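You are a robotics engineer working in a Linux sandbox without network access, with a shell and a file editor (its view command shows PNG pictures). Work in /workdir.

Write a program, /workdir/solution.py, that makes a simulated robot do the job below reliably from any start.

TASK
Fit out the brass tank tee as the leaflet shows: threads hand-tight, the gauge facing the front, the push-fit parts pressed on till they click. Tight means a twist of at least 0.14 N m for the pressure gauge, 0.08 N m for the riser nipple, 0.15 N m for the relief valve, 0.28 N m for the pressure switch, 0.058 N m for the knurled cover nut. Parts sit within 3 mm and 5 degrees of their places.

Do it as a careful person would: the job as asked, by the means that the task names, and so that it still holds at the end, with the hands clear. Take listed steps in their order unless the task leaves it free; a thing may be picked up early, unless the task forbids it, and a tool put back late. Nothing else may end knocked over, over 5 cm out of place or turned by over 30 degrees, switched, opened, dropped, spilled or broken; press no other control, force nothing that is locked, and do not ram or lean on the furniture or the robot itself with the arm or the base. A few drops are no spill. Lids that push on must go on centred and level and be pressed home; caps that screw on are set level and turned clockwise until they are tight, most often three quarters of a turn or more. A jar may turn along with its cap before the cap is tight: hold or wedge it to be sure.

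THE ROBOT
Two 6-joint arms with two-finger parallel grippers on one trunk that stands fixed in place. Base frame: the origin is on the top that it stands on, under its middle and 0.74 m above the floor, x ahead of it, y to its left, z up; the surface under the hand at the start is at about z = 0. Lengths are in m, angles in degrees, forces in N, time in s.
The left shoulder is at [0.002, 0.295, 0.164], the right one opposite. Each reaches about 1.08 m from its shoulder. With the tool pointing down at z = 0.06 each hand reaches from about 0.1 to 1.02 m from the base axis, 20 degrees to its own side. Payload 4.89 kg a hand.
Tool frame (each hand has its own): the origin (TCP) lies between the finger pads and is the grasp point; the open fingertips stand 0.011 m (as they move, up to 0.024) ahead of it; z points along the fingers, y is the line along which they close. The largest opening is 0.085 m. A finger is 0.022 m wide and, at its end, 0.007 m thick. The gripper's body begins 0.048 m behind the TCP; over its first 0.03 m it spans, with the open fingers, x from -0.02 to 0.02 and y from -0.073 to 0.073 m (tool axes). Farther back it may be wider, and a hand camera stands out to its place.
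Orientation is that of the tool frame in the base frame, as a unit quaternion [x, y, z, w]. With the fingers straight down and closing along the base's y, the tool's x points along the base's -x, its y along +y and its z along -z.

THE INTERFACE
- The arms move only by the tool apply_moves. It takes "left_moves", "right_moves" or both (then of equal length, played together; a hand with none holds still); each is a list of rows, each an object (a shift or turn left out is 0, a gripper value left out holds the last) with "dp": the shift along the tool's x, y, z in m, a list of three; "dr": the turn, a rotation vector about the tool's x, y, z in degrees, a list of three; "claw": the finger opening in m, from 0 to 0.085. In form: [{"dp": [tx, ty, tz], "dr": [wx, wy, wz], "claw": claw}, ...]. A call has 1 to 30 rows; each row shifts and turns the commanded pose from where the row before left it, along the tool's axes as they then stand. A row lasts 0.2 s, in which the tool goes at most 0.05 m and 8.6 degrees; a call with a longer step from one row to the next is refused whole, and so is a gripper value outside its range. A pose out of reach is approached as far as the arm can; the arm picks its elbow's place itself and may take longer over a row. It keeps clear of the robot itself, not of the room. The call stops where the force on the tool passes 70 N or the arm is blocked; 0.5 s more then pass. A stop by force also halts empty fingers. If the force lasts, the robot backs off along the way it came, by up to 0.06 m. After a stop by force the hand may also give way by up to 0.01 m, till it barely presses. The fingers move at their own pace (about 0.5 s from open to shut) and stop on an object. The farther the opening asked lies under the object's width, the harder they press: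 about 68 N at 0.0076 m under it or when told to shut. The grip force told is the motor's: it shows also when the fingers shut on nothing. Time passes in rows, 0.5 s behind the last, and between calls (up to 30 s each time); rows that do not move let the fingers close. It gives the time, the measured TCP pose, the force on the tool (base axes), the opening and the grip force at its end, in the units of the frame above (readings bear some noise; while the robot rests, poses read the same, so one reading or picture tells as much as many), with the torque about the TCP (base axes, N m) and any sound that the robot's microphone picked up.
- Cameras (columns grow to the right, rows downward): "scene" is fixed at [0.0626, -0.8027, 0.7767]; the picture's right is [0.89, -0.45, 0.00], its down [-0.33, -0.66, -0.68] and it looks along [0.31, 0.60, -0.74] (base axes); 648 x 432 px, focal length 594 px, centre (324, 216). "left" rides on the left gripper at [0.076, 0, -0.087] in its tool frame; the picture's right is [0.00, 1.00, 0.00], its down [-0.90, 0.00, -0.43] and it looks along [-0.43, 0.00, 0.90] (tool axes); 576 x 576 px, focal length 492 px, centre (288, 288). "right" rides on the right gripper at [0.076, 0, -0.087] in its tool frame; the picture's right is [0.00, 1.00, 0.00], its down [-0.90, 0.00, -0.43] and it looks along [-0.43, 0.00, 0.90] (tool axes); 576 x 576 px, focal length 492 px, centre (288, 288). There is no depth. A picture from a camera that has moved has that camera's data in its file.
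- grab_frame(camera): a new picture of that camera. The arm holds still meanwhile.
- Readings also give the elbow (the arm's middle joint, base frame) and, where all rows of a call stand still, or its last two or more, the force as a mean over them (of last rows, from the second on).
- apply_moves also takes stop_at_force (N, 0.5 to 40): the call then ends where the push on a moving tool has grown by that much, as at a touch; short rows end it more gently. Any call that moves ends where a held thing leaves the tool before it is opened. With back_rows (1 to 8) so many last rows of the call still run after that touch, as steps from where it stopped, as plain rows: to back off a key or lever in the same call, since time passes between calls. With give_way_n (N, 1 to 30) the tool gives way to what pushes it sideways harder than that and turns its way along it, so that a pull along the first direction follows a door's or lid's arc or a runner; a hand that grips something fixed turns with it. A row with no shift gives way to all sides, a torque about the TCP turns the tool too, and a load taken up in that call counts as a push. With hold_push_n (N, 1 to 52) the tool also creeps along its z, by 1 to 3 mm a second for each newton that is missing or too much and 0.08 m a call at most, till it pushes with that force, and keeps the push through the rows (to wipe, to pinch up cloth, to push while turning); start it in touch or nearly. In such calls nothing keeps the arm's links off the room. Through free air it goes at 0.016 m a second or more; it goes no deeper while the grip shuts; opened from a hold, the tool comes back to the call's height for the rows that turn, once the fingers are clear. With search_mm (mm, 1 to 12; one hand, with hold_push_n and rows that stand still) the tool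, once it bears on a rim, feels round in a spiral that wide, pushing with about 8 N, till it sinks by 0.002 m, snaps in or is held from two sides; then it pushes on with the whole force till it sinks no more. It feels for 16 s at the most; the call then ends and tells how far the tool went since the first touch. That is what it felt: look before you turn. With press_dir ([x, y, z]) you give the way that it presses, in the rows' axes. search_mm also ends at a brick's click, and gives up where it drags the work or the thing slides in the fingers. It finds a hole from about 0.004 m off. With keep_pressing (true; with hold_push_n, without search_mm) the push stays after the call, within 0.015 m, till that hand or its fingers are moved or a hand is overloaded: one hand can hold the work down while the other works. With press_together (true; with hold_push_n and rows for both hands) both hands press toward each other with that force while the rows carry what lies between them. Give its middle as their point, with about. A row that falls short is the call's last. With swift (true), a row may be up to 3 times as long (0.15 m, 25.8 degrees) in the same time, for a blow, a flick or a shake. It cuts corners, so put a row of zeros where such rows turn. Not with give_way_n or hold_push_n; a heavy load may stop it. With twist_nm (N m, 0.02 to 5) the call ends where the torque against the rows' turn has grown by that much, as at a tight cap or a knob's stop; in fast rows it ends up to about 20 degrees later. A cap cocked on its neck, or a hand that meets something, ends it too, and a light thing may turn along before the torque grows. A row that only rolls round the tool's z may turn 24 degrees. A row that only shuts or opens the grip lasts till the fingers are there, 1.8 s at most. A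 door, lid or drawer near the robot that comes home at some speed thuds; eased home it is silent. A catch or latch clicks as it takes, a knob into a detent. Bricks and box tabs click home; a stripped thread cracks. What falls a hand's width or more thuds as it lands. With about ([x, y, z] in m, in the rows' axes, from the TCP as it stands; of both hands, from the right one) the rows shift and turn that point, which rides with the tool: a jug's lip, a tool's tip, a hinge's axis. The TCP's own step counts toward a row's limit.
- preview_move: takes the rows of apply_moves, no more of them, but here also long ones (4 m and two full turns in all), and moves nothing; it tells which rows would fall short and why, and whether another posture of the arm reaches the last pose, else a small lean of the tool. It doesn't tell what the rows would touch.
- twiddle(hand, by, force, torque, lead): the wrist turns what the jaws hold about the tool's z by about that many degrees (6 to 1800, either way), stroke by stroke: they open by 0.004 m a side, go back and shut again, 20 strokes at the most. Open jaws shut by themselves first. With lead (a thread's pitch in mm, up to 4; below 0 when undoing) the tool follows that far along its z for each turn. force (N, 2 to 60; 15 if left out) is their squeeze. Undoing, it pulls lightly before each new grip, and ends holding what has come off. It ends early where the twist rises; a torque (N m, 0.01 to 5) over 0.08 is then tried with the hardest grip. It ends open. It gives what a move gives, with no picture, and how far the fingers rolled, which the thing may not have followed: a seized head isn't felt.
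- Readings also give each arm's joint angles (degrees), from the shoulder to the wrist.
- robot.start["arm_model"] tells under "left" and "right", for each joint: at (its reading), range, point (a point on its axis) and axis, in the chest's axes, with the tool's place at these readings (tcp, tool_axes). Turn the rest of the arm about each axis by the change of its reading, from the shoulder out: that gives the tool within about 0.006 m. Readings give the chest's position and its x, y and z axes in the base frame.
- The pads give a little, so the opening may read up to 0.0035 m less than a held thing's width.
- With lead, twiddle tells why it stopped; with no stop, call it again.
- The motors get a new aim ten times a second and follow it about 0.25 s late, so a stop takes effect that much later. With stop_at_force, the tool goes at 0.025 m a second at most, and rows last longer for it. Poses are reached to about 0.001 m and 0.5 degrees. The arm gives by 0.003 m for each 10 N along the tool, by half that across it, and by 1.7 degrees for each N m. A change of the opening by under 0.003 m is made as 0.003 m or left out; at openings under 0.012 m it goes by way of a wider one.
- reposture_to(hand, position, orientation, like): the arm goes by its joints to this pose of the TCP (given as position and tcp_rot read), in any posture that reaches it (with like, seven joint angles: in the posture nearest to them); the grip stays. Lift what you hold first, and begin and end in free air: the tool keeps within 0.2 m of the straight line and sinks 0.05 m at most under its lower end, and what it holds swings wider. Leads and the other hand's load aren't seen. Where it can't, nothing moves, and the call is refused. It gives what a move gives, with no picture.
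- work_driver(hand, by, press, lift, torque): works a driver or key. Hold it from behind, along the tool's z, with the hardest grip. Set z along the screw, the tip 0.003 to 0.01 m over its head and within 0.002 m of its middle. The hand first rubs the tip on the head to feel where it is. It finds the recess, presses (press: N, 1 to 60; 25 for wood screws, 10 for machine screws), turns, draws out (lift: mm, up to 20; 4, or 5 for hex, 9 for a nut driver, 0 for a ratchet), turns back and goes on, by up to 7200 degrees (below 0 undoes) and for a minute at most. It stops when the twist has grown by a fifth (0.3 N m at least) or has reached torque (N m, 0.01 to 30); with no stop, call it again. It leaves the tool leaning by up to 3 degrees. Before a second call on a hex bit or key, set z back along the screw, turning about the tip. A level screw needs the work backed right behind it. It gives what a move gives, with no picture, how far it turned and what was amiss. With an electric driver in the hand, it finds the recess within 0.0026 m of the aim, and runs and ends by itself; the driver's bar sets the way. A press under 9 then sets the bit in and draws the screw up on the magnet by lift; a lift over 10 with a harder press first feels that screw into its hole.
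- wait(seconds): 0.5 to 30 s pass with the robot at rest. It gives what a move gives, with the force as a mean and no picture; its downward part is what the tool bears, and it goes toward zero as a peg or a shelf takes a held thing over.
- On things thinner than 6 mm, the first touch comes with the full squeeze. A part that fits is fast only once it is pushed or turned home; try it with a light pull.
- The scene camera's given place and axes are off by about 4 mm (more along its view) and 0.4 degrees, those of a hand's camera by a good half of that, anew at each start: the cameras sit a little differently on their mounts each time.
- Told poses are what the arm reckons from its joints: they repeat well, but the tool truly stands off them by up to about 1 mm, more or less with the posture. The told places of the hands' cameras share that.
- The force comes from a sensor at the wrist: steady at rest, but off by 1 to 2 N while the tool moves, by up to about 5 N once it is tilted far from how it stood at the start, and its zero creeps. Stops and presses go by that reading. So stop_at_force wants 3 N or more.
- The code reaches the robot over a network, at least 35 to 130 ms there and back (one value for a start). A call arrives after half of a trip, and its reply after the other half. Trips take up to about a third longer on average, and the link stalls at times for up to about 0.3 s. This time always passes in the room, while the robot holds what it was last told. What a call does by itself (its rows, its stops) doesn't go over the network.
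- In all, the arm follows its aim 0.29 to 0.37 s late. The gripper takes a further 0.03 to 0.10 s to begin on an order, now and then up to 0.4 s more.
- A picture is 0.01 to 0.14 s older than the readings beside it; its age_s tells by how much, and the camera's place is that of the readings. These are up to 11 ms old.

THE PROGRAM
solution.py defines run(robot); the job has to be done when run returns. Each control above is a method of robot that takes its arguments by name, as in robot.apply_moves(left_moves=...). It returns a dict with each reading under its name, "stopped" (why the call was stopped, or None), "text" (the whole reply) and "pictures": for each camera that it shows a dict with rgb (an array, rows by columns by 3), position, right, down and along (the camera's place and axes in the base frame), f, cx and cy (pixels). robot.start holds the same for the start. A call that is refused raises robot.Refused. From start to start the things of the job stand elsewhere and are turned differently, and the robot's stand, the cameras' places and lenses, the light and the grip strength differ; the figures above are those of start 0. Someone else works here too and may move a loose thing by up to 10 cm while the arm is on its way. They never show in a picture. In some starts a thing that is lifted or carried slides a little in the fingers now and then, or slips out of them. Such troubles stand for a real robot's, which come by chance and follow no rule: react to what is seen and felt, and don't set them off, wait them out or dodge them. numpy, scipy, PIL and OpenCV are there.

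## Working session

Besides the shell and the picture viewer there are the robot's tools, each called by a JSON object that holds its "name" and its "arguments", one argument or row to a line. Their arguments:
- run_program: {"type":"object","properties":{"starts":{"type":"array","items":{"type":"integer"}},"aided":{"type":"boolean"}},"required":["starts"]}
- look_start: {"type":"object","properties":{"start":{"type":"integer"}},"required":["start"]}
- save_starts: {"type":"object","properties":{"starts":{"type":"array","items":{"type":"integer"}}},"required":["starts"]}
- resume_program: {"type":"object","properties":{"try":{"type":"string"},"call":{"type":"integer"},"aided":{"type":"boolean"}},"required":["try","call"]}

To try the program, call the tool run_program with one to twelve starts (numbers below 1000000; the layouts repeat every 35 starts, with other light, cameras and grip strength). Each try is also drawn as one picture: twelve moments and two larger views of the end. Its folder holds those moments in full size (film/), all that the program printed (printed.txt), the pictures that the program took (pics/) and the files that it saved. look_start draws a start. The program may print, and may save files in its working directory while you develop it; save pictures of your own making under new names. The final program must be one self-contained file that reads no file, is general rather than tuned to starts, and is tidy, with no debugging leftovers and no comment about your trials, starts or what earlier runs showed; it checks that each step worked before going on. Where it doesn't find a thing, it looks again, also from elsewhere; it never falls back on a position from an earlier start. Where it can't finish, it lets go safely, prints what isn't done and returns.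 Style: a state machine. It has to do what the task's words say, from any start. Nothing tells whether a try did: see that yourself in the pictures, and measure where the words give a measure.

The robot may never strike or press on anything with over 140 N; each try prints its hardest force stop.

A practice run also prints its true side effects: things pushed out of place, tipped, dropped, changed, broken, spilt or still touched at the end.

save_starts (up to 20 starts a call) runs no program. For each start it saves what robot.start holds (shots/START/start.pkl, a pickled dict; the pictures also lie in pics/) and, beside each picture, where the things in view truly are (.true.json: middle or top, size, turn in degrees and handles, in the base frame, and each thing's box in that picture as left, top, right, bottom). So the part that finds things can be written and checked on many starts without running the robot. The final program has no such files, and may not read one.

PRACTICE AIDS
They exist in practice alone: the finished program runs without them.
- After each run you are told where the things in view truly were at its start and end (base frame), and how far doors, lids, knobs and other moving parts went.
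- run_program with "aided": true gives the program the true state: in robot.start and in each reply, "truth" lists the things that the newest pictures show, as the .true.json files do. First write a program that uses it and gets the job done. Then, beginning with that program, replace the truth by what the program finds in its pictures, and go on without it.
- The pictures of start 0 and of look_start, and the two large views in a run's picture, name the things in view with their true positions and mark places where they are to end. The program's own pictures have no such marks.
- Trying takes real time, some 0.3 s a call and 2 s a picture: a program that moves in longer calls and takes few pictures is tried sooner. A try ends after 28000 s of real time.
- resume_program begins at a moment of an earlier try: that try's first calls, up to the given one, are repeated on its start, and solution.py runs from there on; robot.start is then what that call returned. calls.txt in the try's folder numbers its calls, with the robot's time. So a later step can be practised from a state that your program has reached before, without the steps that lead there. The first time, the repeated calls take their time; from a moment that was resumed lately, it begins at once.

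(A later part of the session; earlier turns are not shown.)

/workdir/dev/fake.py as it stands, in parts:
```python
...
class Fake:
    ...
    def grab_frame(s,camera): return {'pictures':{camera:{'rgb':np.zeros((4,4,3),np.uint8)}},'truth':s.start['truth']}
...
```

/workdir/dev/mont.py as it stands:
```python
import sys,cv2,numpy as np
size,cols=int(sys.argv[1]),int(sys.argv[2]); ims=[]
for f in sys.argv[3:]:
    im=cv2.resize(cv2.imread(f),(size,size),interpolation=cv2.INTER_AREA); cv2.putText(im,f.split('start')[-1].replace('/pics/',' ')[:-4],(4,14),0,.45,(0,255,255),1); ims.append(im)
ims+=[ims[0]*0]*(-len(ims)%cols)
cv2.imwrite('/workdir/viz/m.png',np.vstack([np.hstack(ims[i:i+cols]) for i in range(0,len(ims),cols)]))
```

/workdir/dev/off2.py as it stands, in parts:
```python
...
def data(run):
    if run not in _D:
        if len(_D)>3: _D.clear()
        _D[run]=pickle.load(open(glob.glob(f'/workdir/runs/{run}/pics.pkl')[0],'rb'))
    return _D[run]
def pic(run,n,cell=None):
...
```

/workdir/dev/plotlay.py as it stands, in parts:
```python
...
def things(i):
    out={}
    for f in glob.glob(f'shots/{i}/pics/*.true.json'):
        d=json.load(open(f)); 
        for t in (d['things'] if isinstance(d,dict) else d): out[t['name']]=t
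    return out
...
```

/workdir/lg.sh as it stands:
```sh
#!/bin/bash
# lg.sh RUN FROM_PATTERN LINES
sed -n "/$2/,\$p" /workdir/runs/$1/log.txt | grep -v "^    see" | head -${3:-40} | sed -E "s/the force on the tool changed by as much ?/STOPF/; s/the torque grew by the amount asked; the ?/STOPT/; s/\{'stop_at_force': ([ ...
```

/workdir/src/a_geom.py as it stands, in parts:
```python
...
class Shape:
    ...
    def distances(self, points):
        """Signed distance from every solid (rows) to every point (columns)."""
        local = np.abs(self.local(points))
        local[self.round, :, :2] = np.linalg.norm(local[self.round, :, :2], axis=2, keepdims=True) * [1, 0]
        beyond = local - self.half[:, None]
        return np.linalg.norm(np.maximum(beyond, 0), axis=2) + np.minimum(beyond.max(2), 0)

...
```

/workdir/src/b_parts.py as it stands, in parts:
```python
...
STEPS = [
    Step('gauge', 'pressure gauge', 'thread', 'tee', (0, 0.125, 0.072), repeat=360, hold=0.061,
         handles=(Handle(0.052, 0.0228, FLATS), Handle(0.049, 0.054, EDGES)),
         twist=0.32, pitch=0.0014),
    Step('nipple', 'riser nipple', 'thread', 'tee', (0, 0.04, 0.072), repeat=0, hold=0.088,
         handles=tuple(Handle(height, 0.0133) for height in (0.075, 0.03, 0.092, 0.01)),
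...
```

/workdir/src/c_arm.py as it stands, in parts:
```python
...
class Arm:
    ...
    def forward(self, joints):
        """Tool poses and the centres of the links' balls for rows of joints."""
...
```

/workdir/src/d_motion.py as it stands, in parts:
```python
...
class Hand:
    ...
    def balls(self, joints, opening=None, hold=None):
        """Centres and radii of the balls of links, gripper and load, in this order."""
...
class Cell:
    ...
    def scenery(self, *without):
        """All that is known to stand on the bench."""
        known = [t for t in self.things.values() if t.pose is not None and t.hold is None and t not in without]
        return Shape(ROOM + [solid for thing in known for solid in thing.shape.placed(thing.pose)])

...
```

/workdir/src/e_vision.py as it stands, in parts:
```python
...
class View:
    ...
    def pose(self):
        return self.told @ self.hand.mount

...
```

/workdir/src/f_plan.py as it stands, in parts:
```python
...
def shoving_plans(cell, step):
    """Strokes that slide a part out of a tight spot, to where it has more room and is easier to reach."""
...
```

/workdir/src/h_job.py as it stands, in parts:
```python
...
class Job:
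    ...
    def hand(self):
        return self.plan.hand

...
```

{"name": "run_program", "arguments": {
  "starts": [2000,2012,2034,2024,2008,2015,2025,2023],
  "aided": true
}}

```text
start 2000: the program ran to its end; ended at 1393 s after 612 calls; force stops 0; side effects: none; picture: runs/051_start2000/film.png
truly, at the start (base frame, m): switch cover middle [0.504, -0.587, 0.026], turned 156.0 degrees; pressure gauge middle [0.216, 0.09, 0.067], turned -90.0 degrees; relief valve middle [0.373, 0.09, 0.067], turned -90.0 degrees; riser nipple middle [0.296, 0.09, 0.057], turned -90.0 degrees; pressure switch middle [0.246, -0.49, 0.064], turned -90.0 degrees; push-fit ball valve middle [0.111, -0.007, 0.019], turned -155.0 degrees; blue pipe stub middle [0.361, -0.49, 0.061], turned -90.0 degrees; push-fit end cap middle [0.34, 0.173, 0.016], turned 136.0 degrees; leaflet middle [0.499, -0.219, 0.133], turned -99.0 degrees
truly, at the end (base frame, m): switch cover middle [0.267, -0.159, 0.218], turned -89.0 degrees; pressure gauge middle [0.267, -0.075, 0.11], turned -91.0 degrees; relief valve middle [0.263, -0.245, 0.109], turned -90.0 degrees; riser nipple middle [0.266, -0.16, 0.122], turned -134.0 degrees; pressure switch middle [0.266, -0.16, 0.208], turned -89.0 degrees; knurled cover nut middle [0.266, -0.16, 0.252], turned -103.0 degrees; push-fit ball valve middle [0.258, -0.325, 0.124], turned -90.0 degrees; blue pipe stub middle [0.266, -0.325, 0.195], turned -45.0 degrees; push-fit end cap middle [0.266, -0.325, 0.241], turned 80.0 degrees; leaflet middle [0.499, -0.219, 0.133], turned -99.0 degrees
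pressure gauge: it does not sit in its place
All parts are fitted.

start 2012: the program ran to its end; ended at 1275 s after 544 calls; force stops 0; side effects: none; picture: runs/051_start2012/film.png
truly, at the start (base frame, m): pressure gauge middle [0.267, 0.24, 0.067], turned -90.0 degrees; relief valve middle [0.423, 0.24, 0.067], turned -90.0 degrees; riser nipple middle [0.346, 0.24, 0.057], turned -90.0 degrees; pressure switch middle [0.296, -0.34, 0.064], turned -90.0 degrees; push-fit ball valve middle [0.234, 0.163, 0.019], turned -40.0 degrees; blue pipe stub middle [0.411, -0.34, 0.061], turned -90.0 degrees; push-fit end cap middle [0.486, 0.37, 0.016], turned 47.0 degrees; leaflet middle [0.523, -0.043, 0.133], turned -92.0 degrees
truly, at the end (base frame, m): switch cover middle [0.316, -0.01, 0.218], turned 90.0 degrees; pressure gauge middle [0.317, 0.075, 0.11], turned -90.0 degrees; relief valve middle [0.313, -0.095, 0.109], turned -90.0 degrees; riser nipple middle [0.316, -0.01, 0.122], turned -135.0 degrees; pressure switch middle [0.316, -0.01, 0.208], turned 90.0 degrees; knurled cover nut middle [0.316, -0.01, 0.252], turned -11.0 degrees; push-fit ball valve middle [0.308, -0.175, 0.124], turned -90.0 degrees; blue pipe stub middle [0.316, -0.175, 0.195], turned -45.0 degrees; push-fit end cap middle [0.316, -0.175, 0.241], turned -11.0 degrees
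All parts are fitted.

start 2034: the program ran to its end; ended at 1542 s after 654 calls; force stops 1, the hardest at 94 N; side effects: none; picture: runs/051_start2034/film.png
truly, at the start (base frame, m): switch cover middle [0.182, -0.363, 0.026], turned 130.0 degrees; pressure gauge middle [0.267, 0.14, 0.067], turned -90.0 degrees; relief valve middle [0.423, 0.14, 0.067], turned -90.0 degrees; riser nipple middle [0.346, 0.14, 0.057], turned -90.0 degrees; pressure switch middle [0.296, -0.44, 0.064], turned -90.0 degrees; push-fit ball valve middle [0.141, 0.256, 0.019], turned 77.0 degrees; blue pipe stub middle [0.411, -0.44, 0.061], turned -90.0 degrees; push-fit end cap middle [0.09, -0.083, 0.016], turned 59.0 degrees; leaflet middle [0.521, -0.123, 0.133], turned -86.0 degrees
truly, at the end (base frame, m): switch cover middle [0.317, -0.11, 0.218], turned -89.0 degrees; pressure gauge middle [0.317, -0.025, 0.11], turned -90.0 degrees; relief valve middle [0.313, -0.195, 0.109], turned -90.0 degrees; riser nipple middle [0.316, -0.11, 0.122], turned -135.0 degrees; pressure switch middle [0.316, -0.11, 0.208], turned 91.0 degrees; knurled cover nut middle [0.316, -0.11, 0.252], turned -139.0 degrees; push-fit ball valve middle [0.308, -0.275, 0.124], turned -90.0 degrees; blue pipe stub middle [0.316, -0.275, 0.195], turned -45.0 degrees; push-fit end cap middle [0.316, -0.275, 0.241], turned 3.0 degrees
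switch cover: the fingers met something
knurled cover nut: the nut slipped out of the fingers
All parts are fitted.

start 2024: the program ran to its end; ended at 2046 s after 746 calls; force stops 0; side effects: none; picture: runs/051_start2024/film.png
truly, at the start (base frame, m): switch cover middle [0.414, -0.311, 0.026], turned 68.0 degrees; pressure gauge middle [0.266, 0.14, 0.067], turned -90.0 degrees; relief valve middle [0.423, 0.14, 0.067], turned -90.0 degrees; riser nipple middle [0.346, 0.14, 0.057], turned -90.0 degrees; pressure switch middle [0.296, -0.44, 0.064], turned -90.0 degrees; knurled cover nut middle [0.466, -0.587, 0.008], turned 0.0 degrees; push-fit ball valve middle [0.48, 0.003, 0.023], turned 15.0 degrees; blue pipe stub middle [0.411, -0.44, 0.061], turned -90.0 degrees; push-fit end cap middle [0.414, 0.074, 0.016], turned 81.0 degrees; leaflet middle [0.608, -0.171, 0.133], turned -87.0 degrees
truly, at the end (base frame, m): switch cover middle [0.316, -0.111, 0.218], turned 91.0 degrees; pressure gauge middle [0.317, -0.025, 0.11], turned -90.0 degrees; relief valve middle [0.313, -0.195, 0.109], turned -90.0 degrees; riser nipple middle [0.316, -0.11, 0.122], turned -135.0 degrees; pressure switch middle [0.316, -0.11, 0.208], turned 91.0 degrees; knurled cover nut middle [0.316, -0.11, 0.252], turned 54.0 degrees; push-fit ball valve middle [0.308, -0.275, 0.124], turned -92.0 degrees; blue pipe stub middle [0.316, -0.275, 0.195], turned -48.0 degrees; push-fit end cap middle [0.316, -0.275, 0.241], turned 4.0 degrees
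ball valve: the fingers did not get round it: stopped in row 6 (left hand): the force on the tool changed by as much as was asked; the commanded pose now lies on the row's line, as far along as the tool got
ball valve: the fingers did not get round it: stopped in row 6 (left hand): the force on the tool changed by as much as was asked; the commanded pose now lies on the row's line, as far along as the tool got
ball valve: the valve is no longer where it was
All parts are fitted.

start 2008: the program ran to its end; ended at 1341 s after 553 calls; force stops 0; side effects: none; picture: runs/051_start2008/film.png
truly, at the start (base frame, m): switch cover middle [0.434, -0.549, 0.026], turned -174.0 degrees; pressure gauge middle [0.266, 0.14, 0.067], turned -90.0 degrees; relief valve middle [0.423, 0.14, 0.067], turned -90.0 degrees; riser nipple middle [0.346, 0.14, 0.057], turned -90.0 degrees; pressure switch middle [0.296, -0.44, 0.064], turned -90.0 degrees; push-fit ball valve middle [0.192, 0.315, 0.019], turned 85.0 degrees; blue pipe stub middle [0.411, -0.44, 0.061], turned -90.0 degrees; push-fit end cap middle [0.091, 0.007, 0.016], turned 59.0 degrees; leaflet middle [0.563, -0.145, 0.133], turned -71.0 degrees
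truly, at the end (base frame, m): switch cover middle [0.317, -0.11, 0.218], turned -90.0 degrees; pressure gauge middle [0.317, -0.025, 0.11], turned -90.0 degrees; relief valve middle [0.313, -0.195, 0.109], turned -90.0 degrees; riser nipple middle [0.316, -0.11, 0.122], turned -135.0 degrees; pressure switch middle [0.316, -0.11, 0.208], turned 90.0 degrees; push-fit ball valve middle [0.308, -0.275, 0.124], turned -90.0 degrees; blue pipe stub middle [0.316, -0.275, 0.195], turned -45.0 degrees; push-fit end cap middle [0.316, -0.275, 0.241], turned -100.0 degrees
end cap: the cap is no longer where it was
All parts are fitted.

start 2015: the program ran to its end; ended at 1373 s after 593 calls; force stops 0; side effects: none; picture: runs/051_start2015/film.png
truly, at the start (base frame, m): switch cover middle [0.372, -0.519, 0.026], turned 28.0 degrees; pressure gauge middle [0.216, 0.19, 0.067], turned -90.0 degrees; relief valve middle [0.373, 0.19, 0.067], turned -90.0 degrees; riser nipple middle [0.296, 0.19, 0.057], turned -90.0 degrees; pressure switch middle [0.246, -0.39, 0.064], turned -90.0 degrees; knurled cover nut middle [0.175, -0.301, 0.008], turned -82.0 degrees; blue pipe stub middle [0.361, -0.39, 0.061], turned -90.0 degrees; push-fit end cap middle [0.157, 0.033, 0.016], turned -154.0 degrees; leaflet middle [0.565, -0.191, 0.133], turned -72.0 degrees
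truly, at the end (base frame, m): switch cover middle [0.266, -0.061, 0.218], turned 90.0 degrees; pressure gauge middle [0.266, 0.025, 0.11], turned -90.0 degrees; relief valve middle [0.263, -0.145, 0.109], turned -90.0 degrees; pressure switch middle [0.266, -0.06, 0.208], turned -90.0 degrees; knurled cover nut middle [0.266, -0.06, 0.252], turned -120.0 degrees; push-fit ball valve middle [0.258, -0.225, 0.124], turned -90.0 degrees; blue pipe stub middle [0.266, -0.225, 0.195], turned -45.0 degrees; push-fit end cap middle [0.266, -0.225, 0.241], turned -153.0 degrees; leaflet middle [0.565, -0.191, 0.133], turned -72.0 degrees
relief valve: the relief slipped out of the fingers
All parts are fitted.

start 2025: the program ran to its end; ended at 2106 s after 801 calls; force stops 0; side effects: none; picture: runs/051_start2025/film.png
truly, at the start (base frame, m): switch cover middle [0.229, -0.571, 0.026], turned -97.0 degrees; pressure gauge middle [0.216, 0.19, 0.067], turned -90.0 degrees; relief valve middle [0.373, 0.19, 0.067], turned -90.0 degrees; pressure switch middle [0.246, -0.39, 0.064], turned -90.0 degrees; knurled cover nut middle [0.3, -0.468, 0.008], turned -54.0 degrees; push-fit ball valve middle [-0.011, 0.149, 0.019], turned 148.0 degrees; blue pipe stub middle [0.361, -0.39, 0.061], turned -90.0 degrees; push-fit end cap middle [0.394, 0.1, 0.016], turned -9.0 degrees; leaflet middle [0.585, -0.002, 0.133], turned -100.0 degrees
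truly, at the end (base frame, m): switch cover middle [0.265, -0.061, 0.218], turned 90.0 degrees; relief valve middle [0.263, -0.145, 0.109], turned -90.0 degrees; pressure switch middle [0.266, -0.06, 0.208], turned -90.0 degrees; knurled cover nut middle [0.266, -0.06, 0.252], turned -31.0 degrees; push-fit ball valve middle [0.258, -0.225, 0.124], turned -92.0 degrees; blue pipe stub middle [0.266, -0.225, 0.195], turned -44.0 degrees; push-fit end cap middle [0.266, -0.225, 0.241], turned 150.0 degrees
knurled cover nut: the nut slipped out of the fingers
ball valve: the valve slipped out of the fingers
ball valve: the valve slipped out of the fingers
ball valve: the valve slipped out of the fingers
end cap: the cap slipped out of the fingers
All parts are fitted.

start 2023: the program ran to its end; ended at 1846 s after 729 calls; force stops 0; side effects: none; picture: runs/051_start2023/film.png
truly, at the start (base frame, m): switch cover middle [0.002, -0.28, 0.026], turned 166.0 degrees; pressure gauge middle [0.217, 0.19, 0.067], turned -90.0 degrees; relief valve middle [0.373, 0.19, 0.067], turned -90.0 degrees; riser nipple middle [0.296, 0.19, 0.057], turned -90.0 degrees; push-fit ball valve middle [0.334, 0.28, 0.019], turned -11.0 degrees; blue pipe stub middle [0.361, -0.39, 0.061], turned -90.0 degrees; push-fit end cap middle [0.383, 0.288, 0.016], turned 10.0 degrees; leaflet middle [0.569, 0.012, 0.133], turned -87.0 degrees
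truly, at the end (base frame, m): switch cover middle [0.266, -0.06, 0.218], turned 90.0 degrees; pressure gauge middle [0.267, 0.025, 0.11], turned -90.0 degrees; relief valve middle [0.263, -0.145, 0.109], turned -90.0 degrees; riser nipple middle [0.266, -0.06, 0.122], turned -135.0 degrees; pressure switch middle [0.266, -0.06, 0.208], turned -90.0 degrees; knurled cover nut middle [0.266, -0.06, 0.252], turned 151.0 degrees; push-fit ball valve middle [0.258, -0.225, 0.124], turned -90.0 degrees; blue pipe stub middle [0.266, -0.225, 0.195], turned -42.0 degrees; push-fit end cap middle [0.266, -0.225, 0.241], turned -49.0 degrees
switch cover: the cover slipped out of the fingers
knurled cover nut: the nut slipped out of the fingers
All parts are fitted.
```

```bash
cd /workdir; for s in 2000 2012 2034 2024 2008 2015 2025 2023; do echo $s $(grep -hE "^(LAYOUT|FLIPPED|DROP)" runs/051_start$s/log.txt | cut -c1-50 | tr '\n' '|'); done; grep -n "limit\|blocked" runs/051_start2034/log.txt | cut -c1-260; ./lg.sh 051_start2034 "^find cover" 45 220
```

```text
2000 LAYOUT 19 []|
2012 LAYOUT 8 []|
2034 LAYOUT 4 ['nut']|DROP nut [ 456. -323.5 250.9] y-0.4 up[-0. 0. -|
2024 LAYOUT 34 []|
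2008 LAYOUT 10 []|
2015 LAYOUT 13 ['relief']|DROP relief [376.6 159.6 200.2] y59.9 up[-0. -0. -|
2025 LAYOUT 30 ['valve', 'cap']|DROP valve [166.8 90.3 114. ] y-72.7 up[-0.01 0.|DROP cap [385.9 -40.4 228.7] y14.8 up[ 0.15 -0. |
2023 LAYOUT 28 ['cover', 'nut']|DROP cover [215.2 -12.7 360.7] y-109.4 up[ 0.1 -0|DROP nut [319.5 -79.8 304. ] y35.1 up[ 0. 0. -1.]|
199:    . r {} p[0.183, -0.2865, 0.0619] r-24.8 F[-1.2, 0.5, 0.3] M0.01 w0.0119 the force on the tool passed its limit a ['stops so far: 1, the hardest at 94 N']
find cover right t=776 real=889 
choose_grip cover None t=776 real=889 
shove cover right t=776 real=895 
 . r f8 p[0.186,-0.2841,0.0489] r-24.9 F[-3.3,1.7,0.5] M0.17 w0.0 STOPF
SETBACK shove the fingers met something w0.0 true [0.195,-0.238,0.026] y-112 t0 z0.0
recover cover right t=806 real=922 
 . r {} p[0.183,-0.2865,0.0619] r-24.8 F[-1.2,0.5,0.3] M0.01 w0.0119 the force on the tool passed its limit a [stops so far: 1,the hardest at 94 N]
find cover right t=808 real=925 
 located cover 41 [ 194.5 -237.3 -0. ] y-112.7  true [0.195,-0.237,0.026] y-113 t0 z0.0
find gauge None t=832 real=957 
inspect gauge None t=832 real=957 
 heading 42 s0.76 [314.9 -25.4 72. ] y0.0  true [0.317,-0.025,0.11] y0 t0 z0.072
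find relief None t=839 real=967 
inspect relief None t=839 real=967 
 label 43 0.2 -> [ 315.9 -195.4 72. ] y1.0  true [0.313,-0.195,0.109] y0 t0 z0.072
find switch None t=851 real=979 
inspect switch None t=851 real=979 
 heading 44 s0.49 [ 316.5 -110.3 164. ] y-178.8  true [0.316,-0.11,0.208] y-179 t0 z0.164
find cover None t=854 real=986 
choose_grip cover None t=854 real=986 
 plan True grip [ 0. 2.8 46.1] y90.0 up[ 0.17 0. -0.98] goal [ 316.5 -110.3 192. ] y1.2 
pick cover right t=854 real=986 
 fit 45 L0.78 s0.78 [ 0.2 -0. -0. ] [0. 0. 0.2] [ 194.8 -237.3 -0.1] y-112.4  true [0.195,-0.237,0.026] y-113 t0 z0.0
 fit 46 L0.62 s0.67 [ 0.1 0.2 -0. ] [0. 0. 0.3] [ 194.8 -237.1 -0.1] y-112.1  true [0.195,-0.237,0.026] y-113 t0 z0.0
carry cover right t=873 real=1006 lag66.7 h-116.0 w0.0562
 inhand 47 L0.70 s0.80 [-0.2 0.5 0.9] [0. 0. 0.] [ 316.4 -110.5 260.6] y1.1  true [0.317,-0.11,0.288] y1 t0 z0.261
slide_on cover right t=884 real=1027 lag-0.1 h49.8 w0.0562
 . r f4 p[0.3168,-0.1077,0.2382] r-54.4 F[-0.1,0.5,0.4] M0.02 w0.0562 STOPF
release cover right t=889 real=1036 lag0.0 h-0.8 w0.0562
check cover right t=892 real=1039 
 fit 48 L0.69 s0.75 [ 0. -0.5 -0. ] [-0. -0. -0.1] [ 316.5 -110.8 192. ] y1.0  true [0.317,-0.11,0.218] y1 t0 z0.192
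 heading 48 s0.75 [ 316.5 -110.8 191.9] y1.0  true [0.317,-0.11,0.218] y1 t0 z0.192
find nut right t=892 real=1042 
choose_grip nut None t=892 real=1042 
 plan True grip [ 0. 0. 28.] y-57.6 up[ 0. 0. -1.] goal [ 316.5 -110.3 244. ] y91.2 
pick nut right t=892 real=1042 
 fit 49 L0.68 s0.77 [0.4 0.2 0. ] [ 0. -0. -0.] [ 308.6 -693. 0. ] y-2.4  true [0.309,-0.693,0.008] y35 t0 z0.0
 fit 50 L0.68 s0.74 [0. 0.5 0. ] [ 0. -0. -0.] [ 308.6 -692.5 0. ] y-2.4  true [0.309,-0.693,0.008] y35 t0 z0.0
carry nut right t=912 real=1062 lag266.4 h-166.5 w0.0158
 . r {} p[0.4557,-0.3234,0.2512] r-5.1 F[-0.2,0.1,-0.5] M-0.01 w0.0277 [heard: thud]
DROP nut [ 456. -323.5 250.9] y-0.4 up[-0. 0. -1.]
SETBACK carry the nut slipped out of the fingers w0.0 true [0.47,-0.463,0.008] y168 t180 z0.0
recover nut right t=919 real=1069 
find nut right t=920 real=1070 
 agreed [53] [0.42 [ 469.5 -465.7 16.6] y22.6 up[ 0.05 -0.15 -0.99],0.42 [ 469.3 -465.4 16.8] y4.2 up[ 0.08 -0.08 -0.99]] 0.2s
```

```bash
cd /workdir; ls runs/051_start2034 runs/051_start2034/film; grep -n "" runs/051_start2034/calls.txt | awk -F'[ =]+' '1' | grep -E " (79[0-9]|80[0-9])\.[0-9]" | cut -c1-300 | head; sed -n 1,3p runs/051_start2034/calls.txt | cut -c1-200
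```

```text
runs/051_start2034:
calls.txt
film
film.png
log.txt
pics
pics.pkl
printed.txt
solution.py

runs/051_start2034/film:
00_0s.png
01_40s.png
02_115s.png
03_179s.png
04_257s.png
05_360s.png
06_552s.png
07_759s.png
08_943s.png
09_1104s.png
10_1365s.png
11_1542s.png
328:328 790.7 s apply_moves
329:329 793.7 s apply_moves
330:330 798.0 s apply_moves
331:331 804.3 s apply_moves
332:332 805.7 s apply_moves
333:333 807.0 s apply_moves
334:334 808.4 s apply_moves
335:335 809.7 s apply_moves
1 1.7 s apply_moves
2 6.1 s apply_moves
3 7.1 s apply_moves
```

```bash
cd /workdir/dev; cat off2.py | head -40
```

```text
"""Offline access to the pictures of a spied run."""
import os; os.environ['OMP_NUM_THREADS']='1'; os.environ['OPENBLAS_NUM_THREADS']='1'
import sys,pickle,glob,types,time
m=types.ModuleType('sol'); sys.modules['sol']=m
for f in sorted(glob.glob('/workdir/src/[a-h]_*.py')): exec(compile(open(f).read(),f,'exec'),m.__dict__)
globals().update({k:v for k,v in m.__dict__.items() if not k.startswith('__')})
cv2.setNumThreads(1); np.set_printoptions(precision=3,suppress=True,linewidth=180)
from meas import save
_D={}
def data(run):
    if run not in _D:
        if len(_D)>3: _D.clear()
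        _D[run]=pickle.load(open(glob.glob(f'/workdir/runs/{run}/pics.pkl')[0],'rb'))
    return _D[run]
def pic(run,n,cell=None):
    d=data(run); p=d['pics'][n]; fresh=cell is None
    cell=cell or Cell(types.SimpleNamespace(start=d['start'])); cell.reply=p['reply']
    if fresh:
        for h,M in zip(cell.hands,p['mounts']): h.mount=M
        for k,(a,b) in p['things'].items(): cell.things[k].pose,cell.things[k].hold=a,b
    hand=next(h for h in cell.hands if h.name==p['hand'])
    P=Picture(hand,{**p['pic'],'rgb':cv2.imdecode(p['pic']['rgb'],1)[...,::-1]}); P.meta=p; P.tool=hand.measured
    return cell,P
def pose_of(P,name):
    t=P.hand.cell.things[name]; return t.pose if t.hold is None else P.tool@t.hold
def crop(P,shape,poses,size=300,pad=1.4,label='',others=None,full=False):
    O=others or Shape(ROOM[:1]); uv=P.project(apply(poses[0],shape.corners)); c=(uv.min(0)+uv.max(0))/2; h=np.ptp(uv,axis=0).max()/2*pad+6
    if full or h>288: c=np.array([288,288]); h=288
    k=-size/2/h; M=np.array([[k,0,size/2-k*c[0]],[0,k,size/2-k*c[1]]]); im=cv2.warpAffine((255*(P.image/255)**.7).astype(np.uint8),M,(size,size),flags=cv2.INTER_CUBIC)
    for p,col in zip(poses,((0,255,255),(255,0,255))):
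        for u in P.project(P.outline(shape,p,O)[0])@M[:,:2].T+M[:,2]:
            if 0<=u.min() and u.max()<size-2: im[int(u[1]):int(u[1])+2,int(u[0]):int(u[0])+2]=col
    cv2.putText(im,label,(2,12),0,.45,(255,255,255)); return im
if __name__=='__main__':
    size,cols=int(sys.argv[1]),int(sys.argv[2]); ims=[]
    for a in sys.argv[3:]:
        if 'start' in a: run=a; continue
        n,*k=a.split(':'); cell,P=pic(run,int(n)); name=k[0].replace('_',' ') if k and k[0] else P.meta['state'][1]; t=cell.things[name]; O=cell.scenery(t); p=pose_of(P,name)
        if p is None: ims.append(crop(P,t.shape,[shift(z=-5)],size,label=a,full=True)); continue
        if 'r' in k[1:]: p=refit(t.shape,p,P,O,UPRIGHT if p[2,2]>.99 else TIPPED,.006)
```

```bash
cd /workdir/dev; cat > q1.py <<'EOF'
from off2 import *
run='051_start2034'; d=data(run)
print([(i,p['state'],p['hand'],round(p['reply']['t'])) for i,p in enumerate(d['pics']) if 37<=i<=42])
cell,P=pic(run,40); t=cell.things['cover']; print(t.pose)
step=STEPS[4]
plan=next(shoving_plans(cell,step)); print(plan.hand.name,(t.pose@plan.grip),(plan.goal-t.pose)[:3,3])
for k,v in cell.things.items(): print(k, None if v.pose is None else v.pose[:3,3])
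EOF
python3 q1.py; cd ..; python3 dev/mont.py 520 2 runs/051_start2034/film/07_759s.png runs/051_start2034/film/08_943s.png
```

```text
[(37, ('carry', 'switch'), 'right', 625), (38, ('check', 'switch'), 'right', 776), (39, ('find', 'cover'), 'right', 819), (40, ('find', 'cover'), 'right', 827), (41, ('find', 'cover'), 'right', 832), (42, ('inspect', 'gauge'), 'left', 839)]
[[-0.7683  0.6401  0.0001  0.1813]
 [-0.6401 -0.7683  0.     -0.3628]
 [ 0.0001 -0.      1.     -0.    ]
 [ 0.      0.      0.      1.    ]]
right [[-0.5773 -0.7162 -0.3921  0.2211]
 [-0.7905  0.6105  0.0487 -0.4218]
 [ 0.2045  0.3381 -0.9186  0.0538]
 [ 0.      0.      0.      1.    ]] [-0.0388  0.1449  0.    ]
tee [ 0.3151 -0.1507 -0.    ]
left rack [ 0.345   0.1392 -0.    ]
right rack [ 0.3452 -0.4405  0.    ]
leaflet [ 0.5087 -0.1258 -0.    ]
gauge [ 0.3151 -0.0257  0.072 ]
nipple [ 0.3151 -0.1107  0.072 ]
relief [ 0.3151 -0.1957  0.072 ]
switch [ 0.3151 -0.1107  0.164 ]
cover [ 0.1813 -0.3628 -0.    ]
nut [ 0.3082 -0.6932  0.    ]
valve [0.1787 0.2387 0.017 ]
pipe [ 0.4097 -0.4406  0.006 ]
cap [ 0.0892 -0.0833  0.    ]
```

View /workdir/viz/m.png

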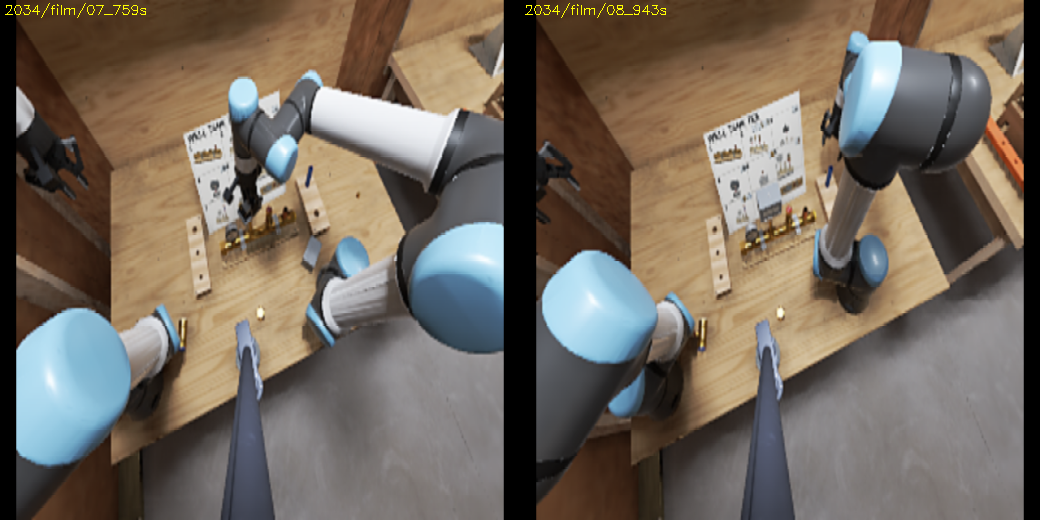

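```bash
cd /workdir; cat > dev/probe.py <<'EOF'
def run(robot):
    print({k: v for k, v in robot.start.items() if k.startswith('right') or k in ('t', 'stopped')})
    for c in ('scene', 'right', 'left'): robot.grab_frame(camera=c)
    r = robot.wait(seconds=1); print(r['right_ft_force'], r['right_moment'])
EOF
cp dev/probe.py solution.py; ./lg.sh 051_start2024 "^find valve" 42 200; grep -n -B8 -A12 "SETBACK check" runs/051_start2000/log.txt | grep -v "see " | cut -c1-190 | tail -14
```

```text
find valve right t=1318 real=1451 
choose_grip valve None t=1318 real=1451 
shove valve left t=1318 real=1465 
find valve left t=1348 real=1492 
 agreed [66] [0.65 [471.7 -91.9 17.9] y125.8 up[-0.45 0.89 -0.01],0.64 [471.8 -91.8 17.8] y125.0 up[-0.28 0.96 -0.01]] 1.3s
 agreed [66,67] [0.61 [471.7 -91.5 16.3] y127.0 up[-0.25 0.97 -0. ],0.54 [471.8 -91.5 16.3] y127.3 up[-0.43 0.9 -0. ]] 6.4s
 agreed [66,67,68] [0.60 [471.8 -91.3 16. ] y128.0 up[-0.25 0.97 0. ],0.55 [471.8 -91.3 16.1] y127.9 up[-0.43 0.9 0. ]] 11.8s
 located valve 68 [471.8 -91.3 16. ] y128.0 up[-0.25 0.97 0. ] true [0.454,-0.055,0.019] y128 t90 z-0.011
 located leaflet 69 [ 590.6 -171.4 -0. ] y2.3  true [0.608,-0.171,0.133] y3 t0 z0.0
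choose_grip valve None t=1434 real=1626 
 plan False grip [-2.9 10.9 72.5] y104.8 up[ 0.87 0. -0.5 ] goal [367. 297.3 0.1] y-90.0 
pick valve left t=1434 real=1626 
 fit 70 L0.59 s0.79 [ 1.4 -1.8 0.8] [ 0. -0.3 -0.2] [473.2 -93.1 16.8] y127.0 up[-0.26 0.97 -0. ] true [0.454,-0.055,0.019] y128 t90 z-0.011
 . l f8 p[0.4071,-0.0066,0.0885] r-17.3 F[3.5,1.0,1.0] M-0.06 w0.0525 STOPF
SETBACK pick the fingers did not get round it: stopped in row 6 (left hand): STOPFas was asked; the commanded pose now lies on the rows line,as far along as the tool got w0.0525 true [0.454,-0.055,0.0
recover valve left t=1445 real=1635 
find valve left t=1448 real=1638 
 agreed [71] [0.65 [471.6 -91.7 16.4] y127.3 up[-0.27 0.96 -0. ],0.49 [471.7 -91.7 16.5] y127.4 up[-0.68 0.73 -0. ]] 1.2s
 agreed [71,72] [0.58 [471.7 -91.5 16. ] y127.2 up[-0.27 0.96 -0. ],0.45 [471.9 -91.7 15.9] y127.6 up[-0.7 0.71 0. ]] 3.8s
 agreed [71,72,73] [0.59 [471.7 -91.3 16.2] y127.5 up[-0.29 0.96 -0. ],0.55 [471.8 -91.3 16.4] y127.0 up[-0.38 0.93 -0. ]] 9.4s
 located valve 73 [471.7 -91.3 16.2] y127.5 up[-0.29 0.96 -0. ] true [0.454,-0.055,0.019] y128 t90 z-0.011
 located leaflet 74 [ 590.9 -171.4 -0. ] y2.3  true [0.608,-0.171,0.133] y3 t0 z0.0
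choose_grip valve None t=1519 real=1748 
 plan False grip [-3.3 10.8 72.5] y-72.8 up[-0.87 0. -0.5 ] goal [569.7 298.2 0. ] y-30.0 
pick valve left t=1519 real=1748 
 fit 75 L0.61 s0.75 [ 0.7 -1.5 0.3] [-1.5 1.4 -0.2] [472.5 -92.8 16.6] y126.1 up[-0.26 0.97 -0.01] true [0.454,-0.055,0.019] y128 t90 z-0.011
 . l f8 p[0.4071,-0.0071,0.0867] r161.7 F[4.3,0.8,1.1] M-0.09 w0.0525 STOPF
SETBACK pick the fingers did not get round it: stopped in row 6 (left hand): STOPFas was asked; the commanded pose now lies on the rows line,as far along as the tool got w0.0525 true [0.454,-0.055,0.0
recover valve left t=1532 real=1758 
find valve left t=1535 real=1761 
 agreed [76] [0.62 [471.7 -91.6 16.2] y127.0 up[-0.27 0.96 -0. ],0.27 [421.7 -26.4 16.3] y-52.4 up[-0.38 0.93 0. ]] 1.2s
 agreed [76,77] [0.61 [471.5 -91.3 16.4] y127.5 up[-0.29 0.96 -0. ],0.21 [470.4 -86.3 57.9] y-27.3 up[ 0.66 0.5 -0.56]] 3.5s
 agreed [76,77,78] [0.59 [471.7 -91.4 16.3] y127.3 up[-0.29 0.96 -0. ],0.58 [471.7 -91.4 16.4] y127.2 up[-0.35 0.94 -0. ]] 7.1s
 located valve 78 [471.7 -91.4 16.3] y127.3 up[-0.29 0.96 -0. ] true [0.454,-0.055,0.019] y128 t90 z-0.011
 located leaflet 79 [ 590.7 -171.3 -0. ] y2.3  true [0.608,-0.171,0.133] y3 t0 z0.0
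choose_grip valve None t=1602 real=1852 
 plan False grip [-4.3 14.4 66. ] y106.7 up[ 1. 0. -0.] goal [603.6 231.3 16.4] y157.3 up[-0.29 0.96 -0. ]
pick valve left t=1602 real=1853 
 fit 80 L0.60 s0.77 [ 1.2 -1.3 0.2] [-1.3 1.6 -0.1] [472.9 -92.7 16.5] y126.7 up[-0.25 0.97 -0. ] true [0.454,-0.055,0.019] y128 t90 z-0.011
 fit 81 L0.50 s0.76 [-0.5 0.2 -0.3] [-0.2 0.7 -0. ] [472.4 -92.6 16.2] y127.6 up[-0.24 0.97 0. ] true [0.454,-0.055,0.019] y128 t90 z-0.011
carry valve left t=1626 real=1874 lag330.9 h74.6 w0.0340
 inhand 82 L0.67 s0.84 [-2.8 0.4 -0.8] [-0. 1.6 -0. ] [605.9 230. 84.6] y162.6 up[-0.29 0.96 0.03] true [0.571,0.253,0.089] y162 t88 z0.057
68-    heading 26 s0.67 [264.5 -78.1  72. ] y-0.3 up[ 0. -0.  1.] true [0.267, -0.075, 0.11] y-1 t0 z0.072
69:SETBACK check it does not sit in its place w0.0409 true [0.267, -0.075, 0.11] y-1 t0 z0.072
70-recover gauge left t=345 real=440 
71-find gauge left t=353 real=444 
72-choose_grip gauge None t=353 real=444 
73-  plan True grip [ 0.  0. 61.] y-90.0 up[ 0.  0. -1.] goal [268.  -73.4  72. ] y-0.0 up[ 0. -0.  1.]
74-pick gauge left t=353 real=445 
75-    fit 27 L0.44 s0.70 [ 0.2  0.  -0. ] [ 0.  0. -0.] [264.8 -78.1  72. ] y-0.4 up[ 0. -0.  1.] true [0.267, -0.075, 0.11] y-1 t0 z0.072
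76-    fit 28 L0.21 s0.54 [ 0.5 -0.2  0. ] [-0.  -0.  -0.2] [265.3 -78.3  72. ] y-0.5 up[ 0. -0.  1.] true [0.267, -0.075, 0.11] y-1 t0 z0.072
77-    . l {'stop_at_force': 12} p[0.2664, -0.0782, 0.1337] r-37.5 F[2.9, -1.1, -0.1] M-0.02 w0.0228 the force on the tool changed by as much 
78-tighten gauge left t=364 real=456 lag-0.6 h0.7 w0.0228
79-    . l {'twist_nm': 0.22} p[0.2664, -0.0786, 0.1339] r142.4 F[0.3, 0.2, -0.3] M-0.02 w0.0228 the torque grew by the amount asked; the 
80-    . l {'twist_nm': 1.0} p[0.2664, -0.0786, 0.1339] r142.3 F[0.1, 0.4, -0.2] M0.24 w0.0228  
81-    . l {'twist_nm': 1.0} p[0.2664, -0.0786, 0.1339] r142.3 F[-0.4, 0.1, -0.1] M0.52 w0.0228  
```

{"name": "resume_program", "arguments": {
  "try": "051_start2034",
  "call": 332
}}

```text
start 2034: the program ran to its end; ended at 807 s after 4 calls; force stops 0; side effects: none; picture: runs/052_start2034/film.png
truly, at the start (base frame, m): switch cover middle [0.182, -0.363, 0.026], turned 130.0 degrees; pressure gauge middle [0.267, 0.14, 0.067], turned -90.0 degrees; relief valve middle [0.423, 0.14, 0.067], turned -90.0 degrees; riser nipple middle [0.346, 0.14, 0.057], turned -90.0 degrees; pressure switch middle [0.296, -0.44, 0.064], turned -90.0 degrees; push-fit ball valve middle [0.141, 0.256, 0.019], turned 77.0 degrees; blue pipe stub middle [0.411, -0.44, 0.061], turned -90.0 degrees; push-fit end cap middle [0.09, -0.083, 0.016], turned 59.0 degrees; leaflet middle [0.521, -0.123, 0.133], turned -86.0 degrees
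truly, at the end (base frame, m): switch cover middle [0.195, -0.238, 0.026], turned 158.0 degrees; pressure gauge middle [0.317, -0.025, 0.11], turned -90.0 degrees; relief valve middle [0.313, -0.195, 0.109], turned -90.0 degrees; riser nipple middle [0.316, -0.11, 0.122], turned -135.0 degrees; pressure switch middle [0.316, -0.11, 0.208], turned 91.0 degrees; push-fit ball valve middle [0.141, 0.256, 0.019], turned 77.0 degrees; push-fit end cap middle [0.09, -0.083, 0.016], turned 59.0 degrees; leaflet middle [0.521, -0.123, 0.133], turned -86.0 degrees
{'stopped': "stopped in row 3 (right hand): the force on the tool changed by as much as was asked; the commanded pose now lies on the row's line, as far along as the tool got", 't': 805.7, 'right_position': [0.1859, -0.2844, 0.0489], 'right_tcp_rot': [-0.167, 0.914, 0.107, -0.355], 'right_ft_force': [-3.3, 1.7, 0.5], 'right_moment': [-0.1, -0.24, 0.17], 'right_grip_width': 0.0, 'right_grasp_force': 29.3, 'right_joint angles': [-3.4, -6.6, 0.0, 145.0, 94.9, 87.9, -24.9], 'right_elbow': [0.0121, -0.41, 0.5861], "right joints allow a turn about the tool's z of": [200.0, -150.0]}
[-3.1, 1.1, 0.7] [-0.05, -0.23, 0.09]
```

```bash
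cd /workdir; ls runs/052_start2034/pics runs/052_start2034/film | head -30; python3 dev/mont.py 560 2 runs/052_start2034/pics/*_scene.png runs/052_start2034/pics/*_right.png runs/052_start2034/film/11*.png; cd dev; cat > q2.py <<'EOF'
from off2 import *
run='051_start2034'; cell,P=pic(run,38); cell.reply={**cell.reply,'right_joint angles':[-3.4, -6.6, 0.0, 145.0, 94.9, 87.9, -24.9],'right_grip_width':0.}
h=cell.hands[1]; c,r=h.balls(h.joints); c=c[0]; link=np.r_[h.arm.link,np.full(len(r)-len(h.arm.link),8)]
print(h.arm.forward(h.joints)[0][0])
S=cell.scenery(cell.things['cover']); d=S.distances(c)-r
for k in np.argsort(d.min(0))[:14]:
    if link[k]>1: print(k,link[k],c[k],r[k],round(d[:,k].min(),4),S.solids[d[:,k].argmin()].colour,S.solids[d[:,k].argmin()].pose[:3,3])
D=np.linalg.norm(c[:,None]-c,axis=2)-r[:,None]-r
for a in range(9):
    print(a,[round(D[link==a][:,link==b].min(),3) for b in range(a+2,9)])
EOF
python3 q2.py
```

```text
runs/052_start2034/film:
00_0s.png
01_24s.png
02_76s.png
03_115s.png
04_158s.png
05_205s.png
06_287s.png
07_360s.png
08_446s.png
09_552s.png
10_759s.png
11_807s.png

runs/052_start2034/pics:
381_scene.json
381_scene.png
382_right.json
382_right.png
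383_left.json
383_left.png
[[-0.6923 -0.2283 -0.6845  0.1856]
 [-0.3804  0.9216  0.0774 -0.2843]
 [ 0.6132  0.3139 -0.7249  0.0488]
 [ 0.      0.      0.      1.    ]]
72 8 [ 0.278  -0.2947  0.1467] 0.042 0.0082 copper [ 0.3151 -0.2757  0.092 ]
71 8 [ 0.254  -0.292   0.1213] 0.042 0.0122 copper [ 0.3151 -0.2757  0.092 ]
43 7 [ 0.2896 -0.2961  0.159 ] 0.044 0.0123 copper [ 0.3151 -0.2757  0.092 ]
61 8 [ 0.1781 -0.2842  0.0241] 0.0012 0.0229 wood [ 0.    0.   -0.05]
57 8 [ 0.1776 -0.2836  0.0288] 0.0042 0.0246 wood [ 0.    0.   -0.05]
48 8 [ 0.1754 -0.2732  0.0279] 0.0012 0.0267 wood [ 0.    0.   -0.05]
44 8 [ 0.1758 -0.2766  0.0312] 0.0042 0.027 wood [ 0.    0.   -0.05]
42 7 [ 0.3084 -0.2982  0.1789] 0.044 0.029 copper [ 0.3151 -0.2757  0.092 ]
58 8 [ 0.1831 -0.2842  0.0346] 0.0042 0.0304 wood [ 0.    0.   -0.05]
45 8 [ 0.1813 -0.2772  0.037 ] 0.0042 0.0328 wood [ 0.    0.   -0.05]
59 8 [ 0.1679 -0.2889  0.0374] 0.0042 0.0332 wood [ 0.    0.   -0.05]
63 8 [ 0.1886 -0.2886  0.0414] 0.0075 0.0339 wood [ 0.    0.   -0.05]
0 [np.float64(0.02), np.float64(0.255), np.float64(0.106), np.float64(0.118), np.float64(0.149), np.float64(0.151), np.float64(0.077)]
1 [np.float64(0.303), np.float64(0.142), np.float64(0.142), np.float64(0.139), np.float64(0.117), np.float64(0.045)]
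2 [np.float64(0.037), np.float64(0.129), np.float64(0.119), np.float64(0.139), np.float64(0.07)]
3 [np.float64(0.288), np.float64(0.274), np.float64(0.387), np.float64(0.363)]
4 [np.float64(0.042), np.float64(0.076), np.float64(0.103)]
5 [np.float64(0.012), np.float64(0.06)]
6 [np.float64(0.021)]
7 []
8 []
```

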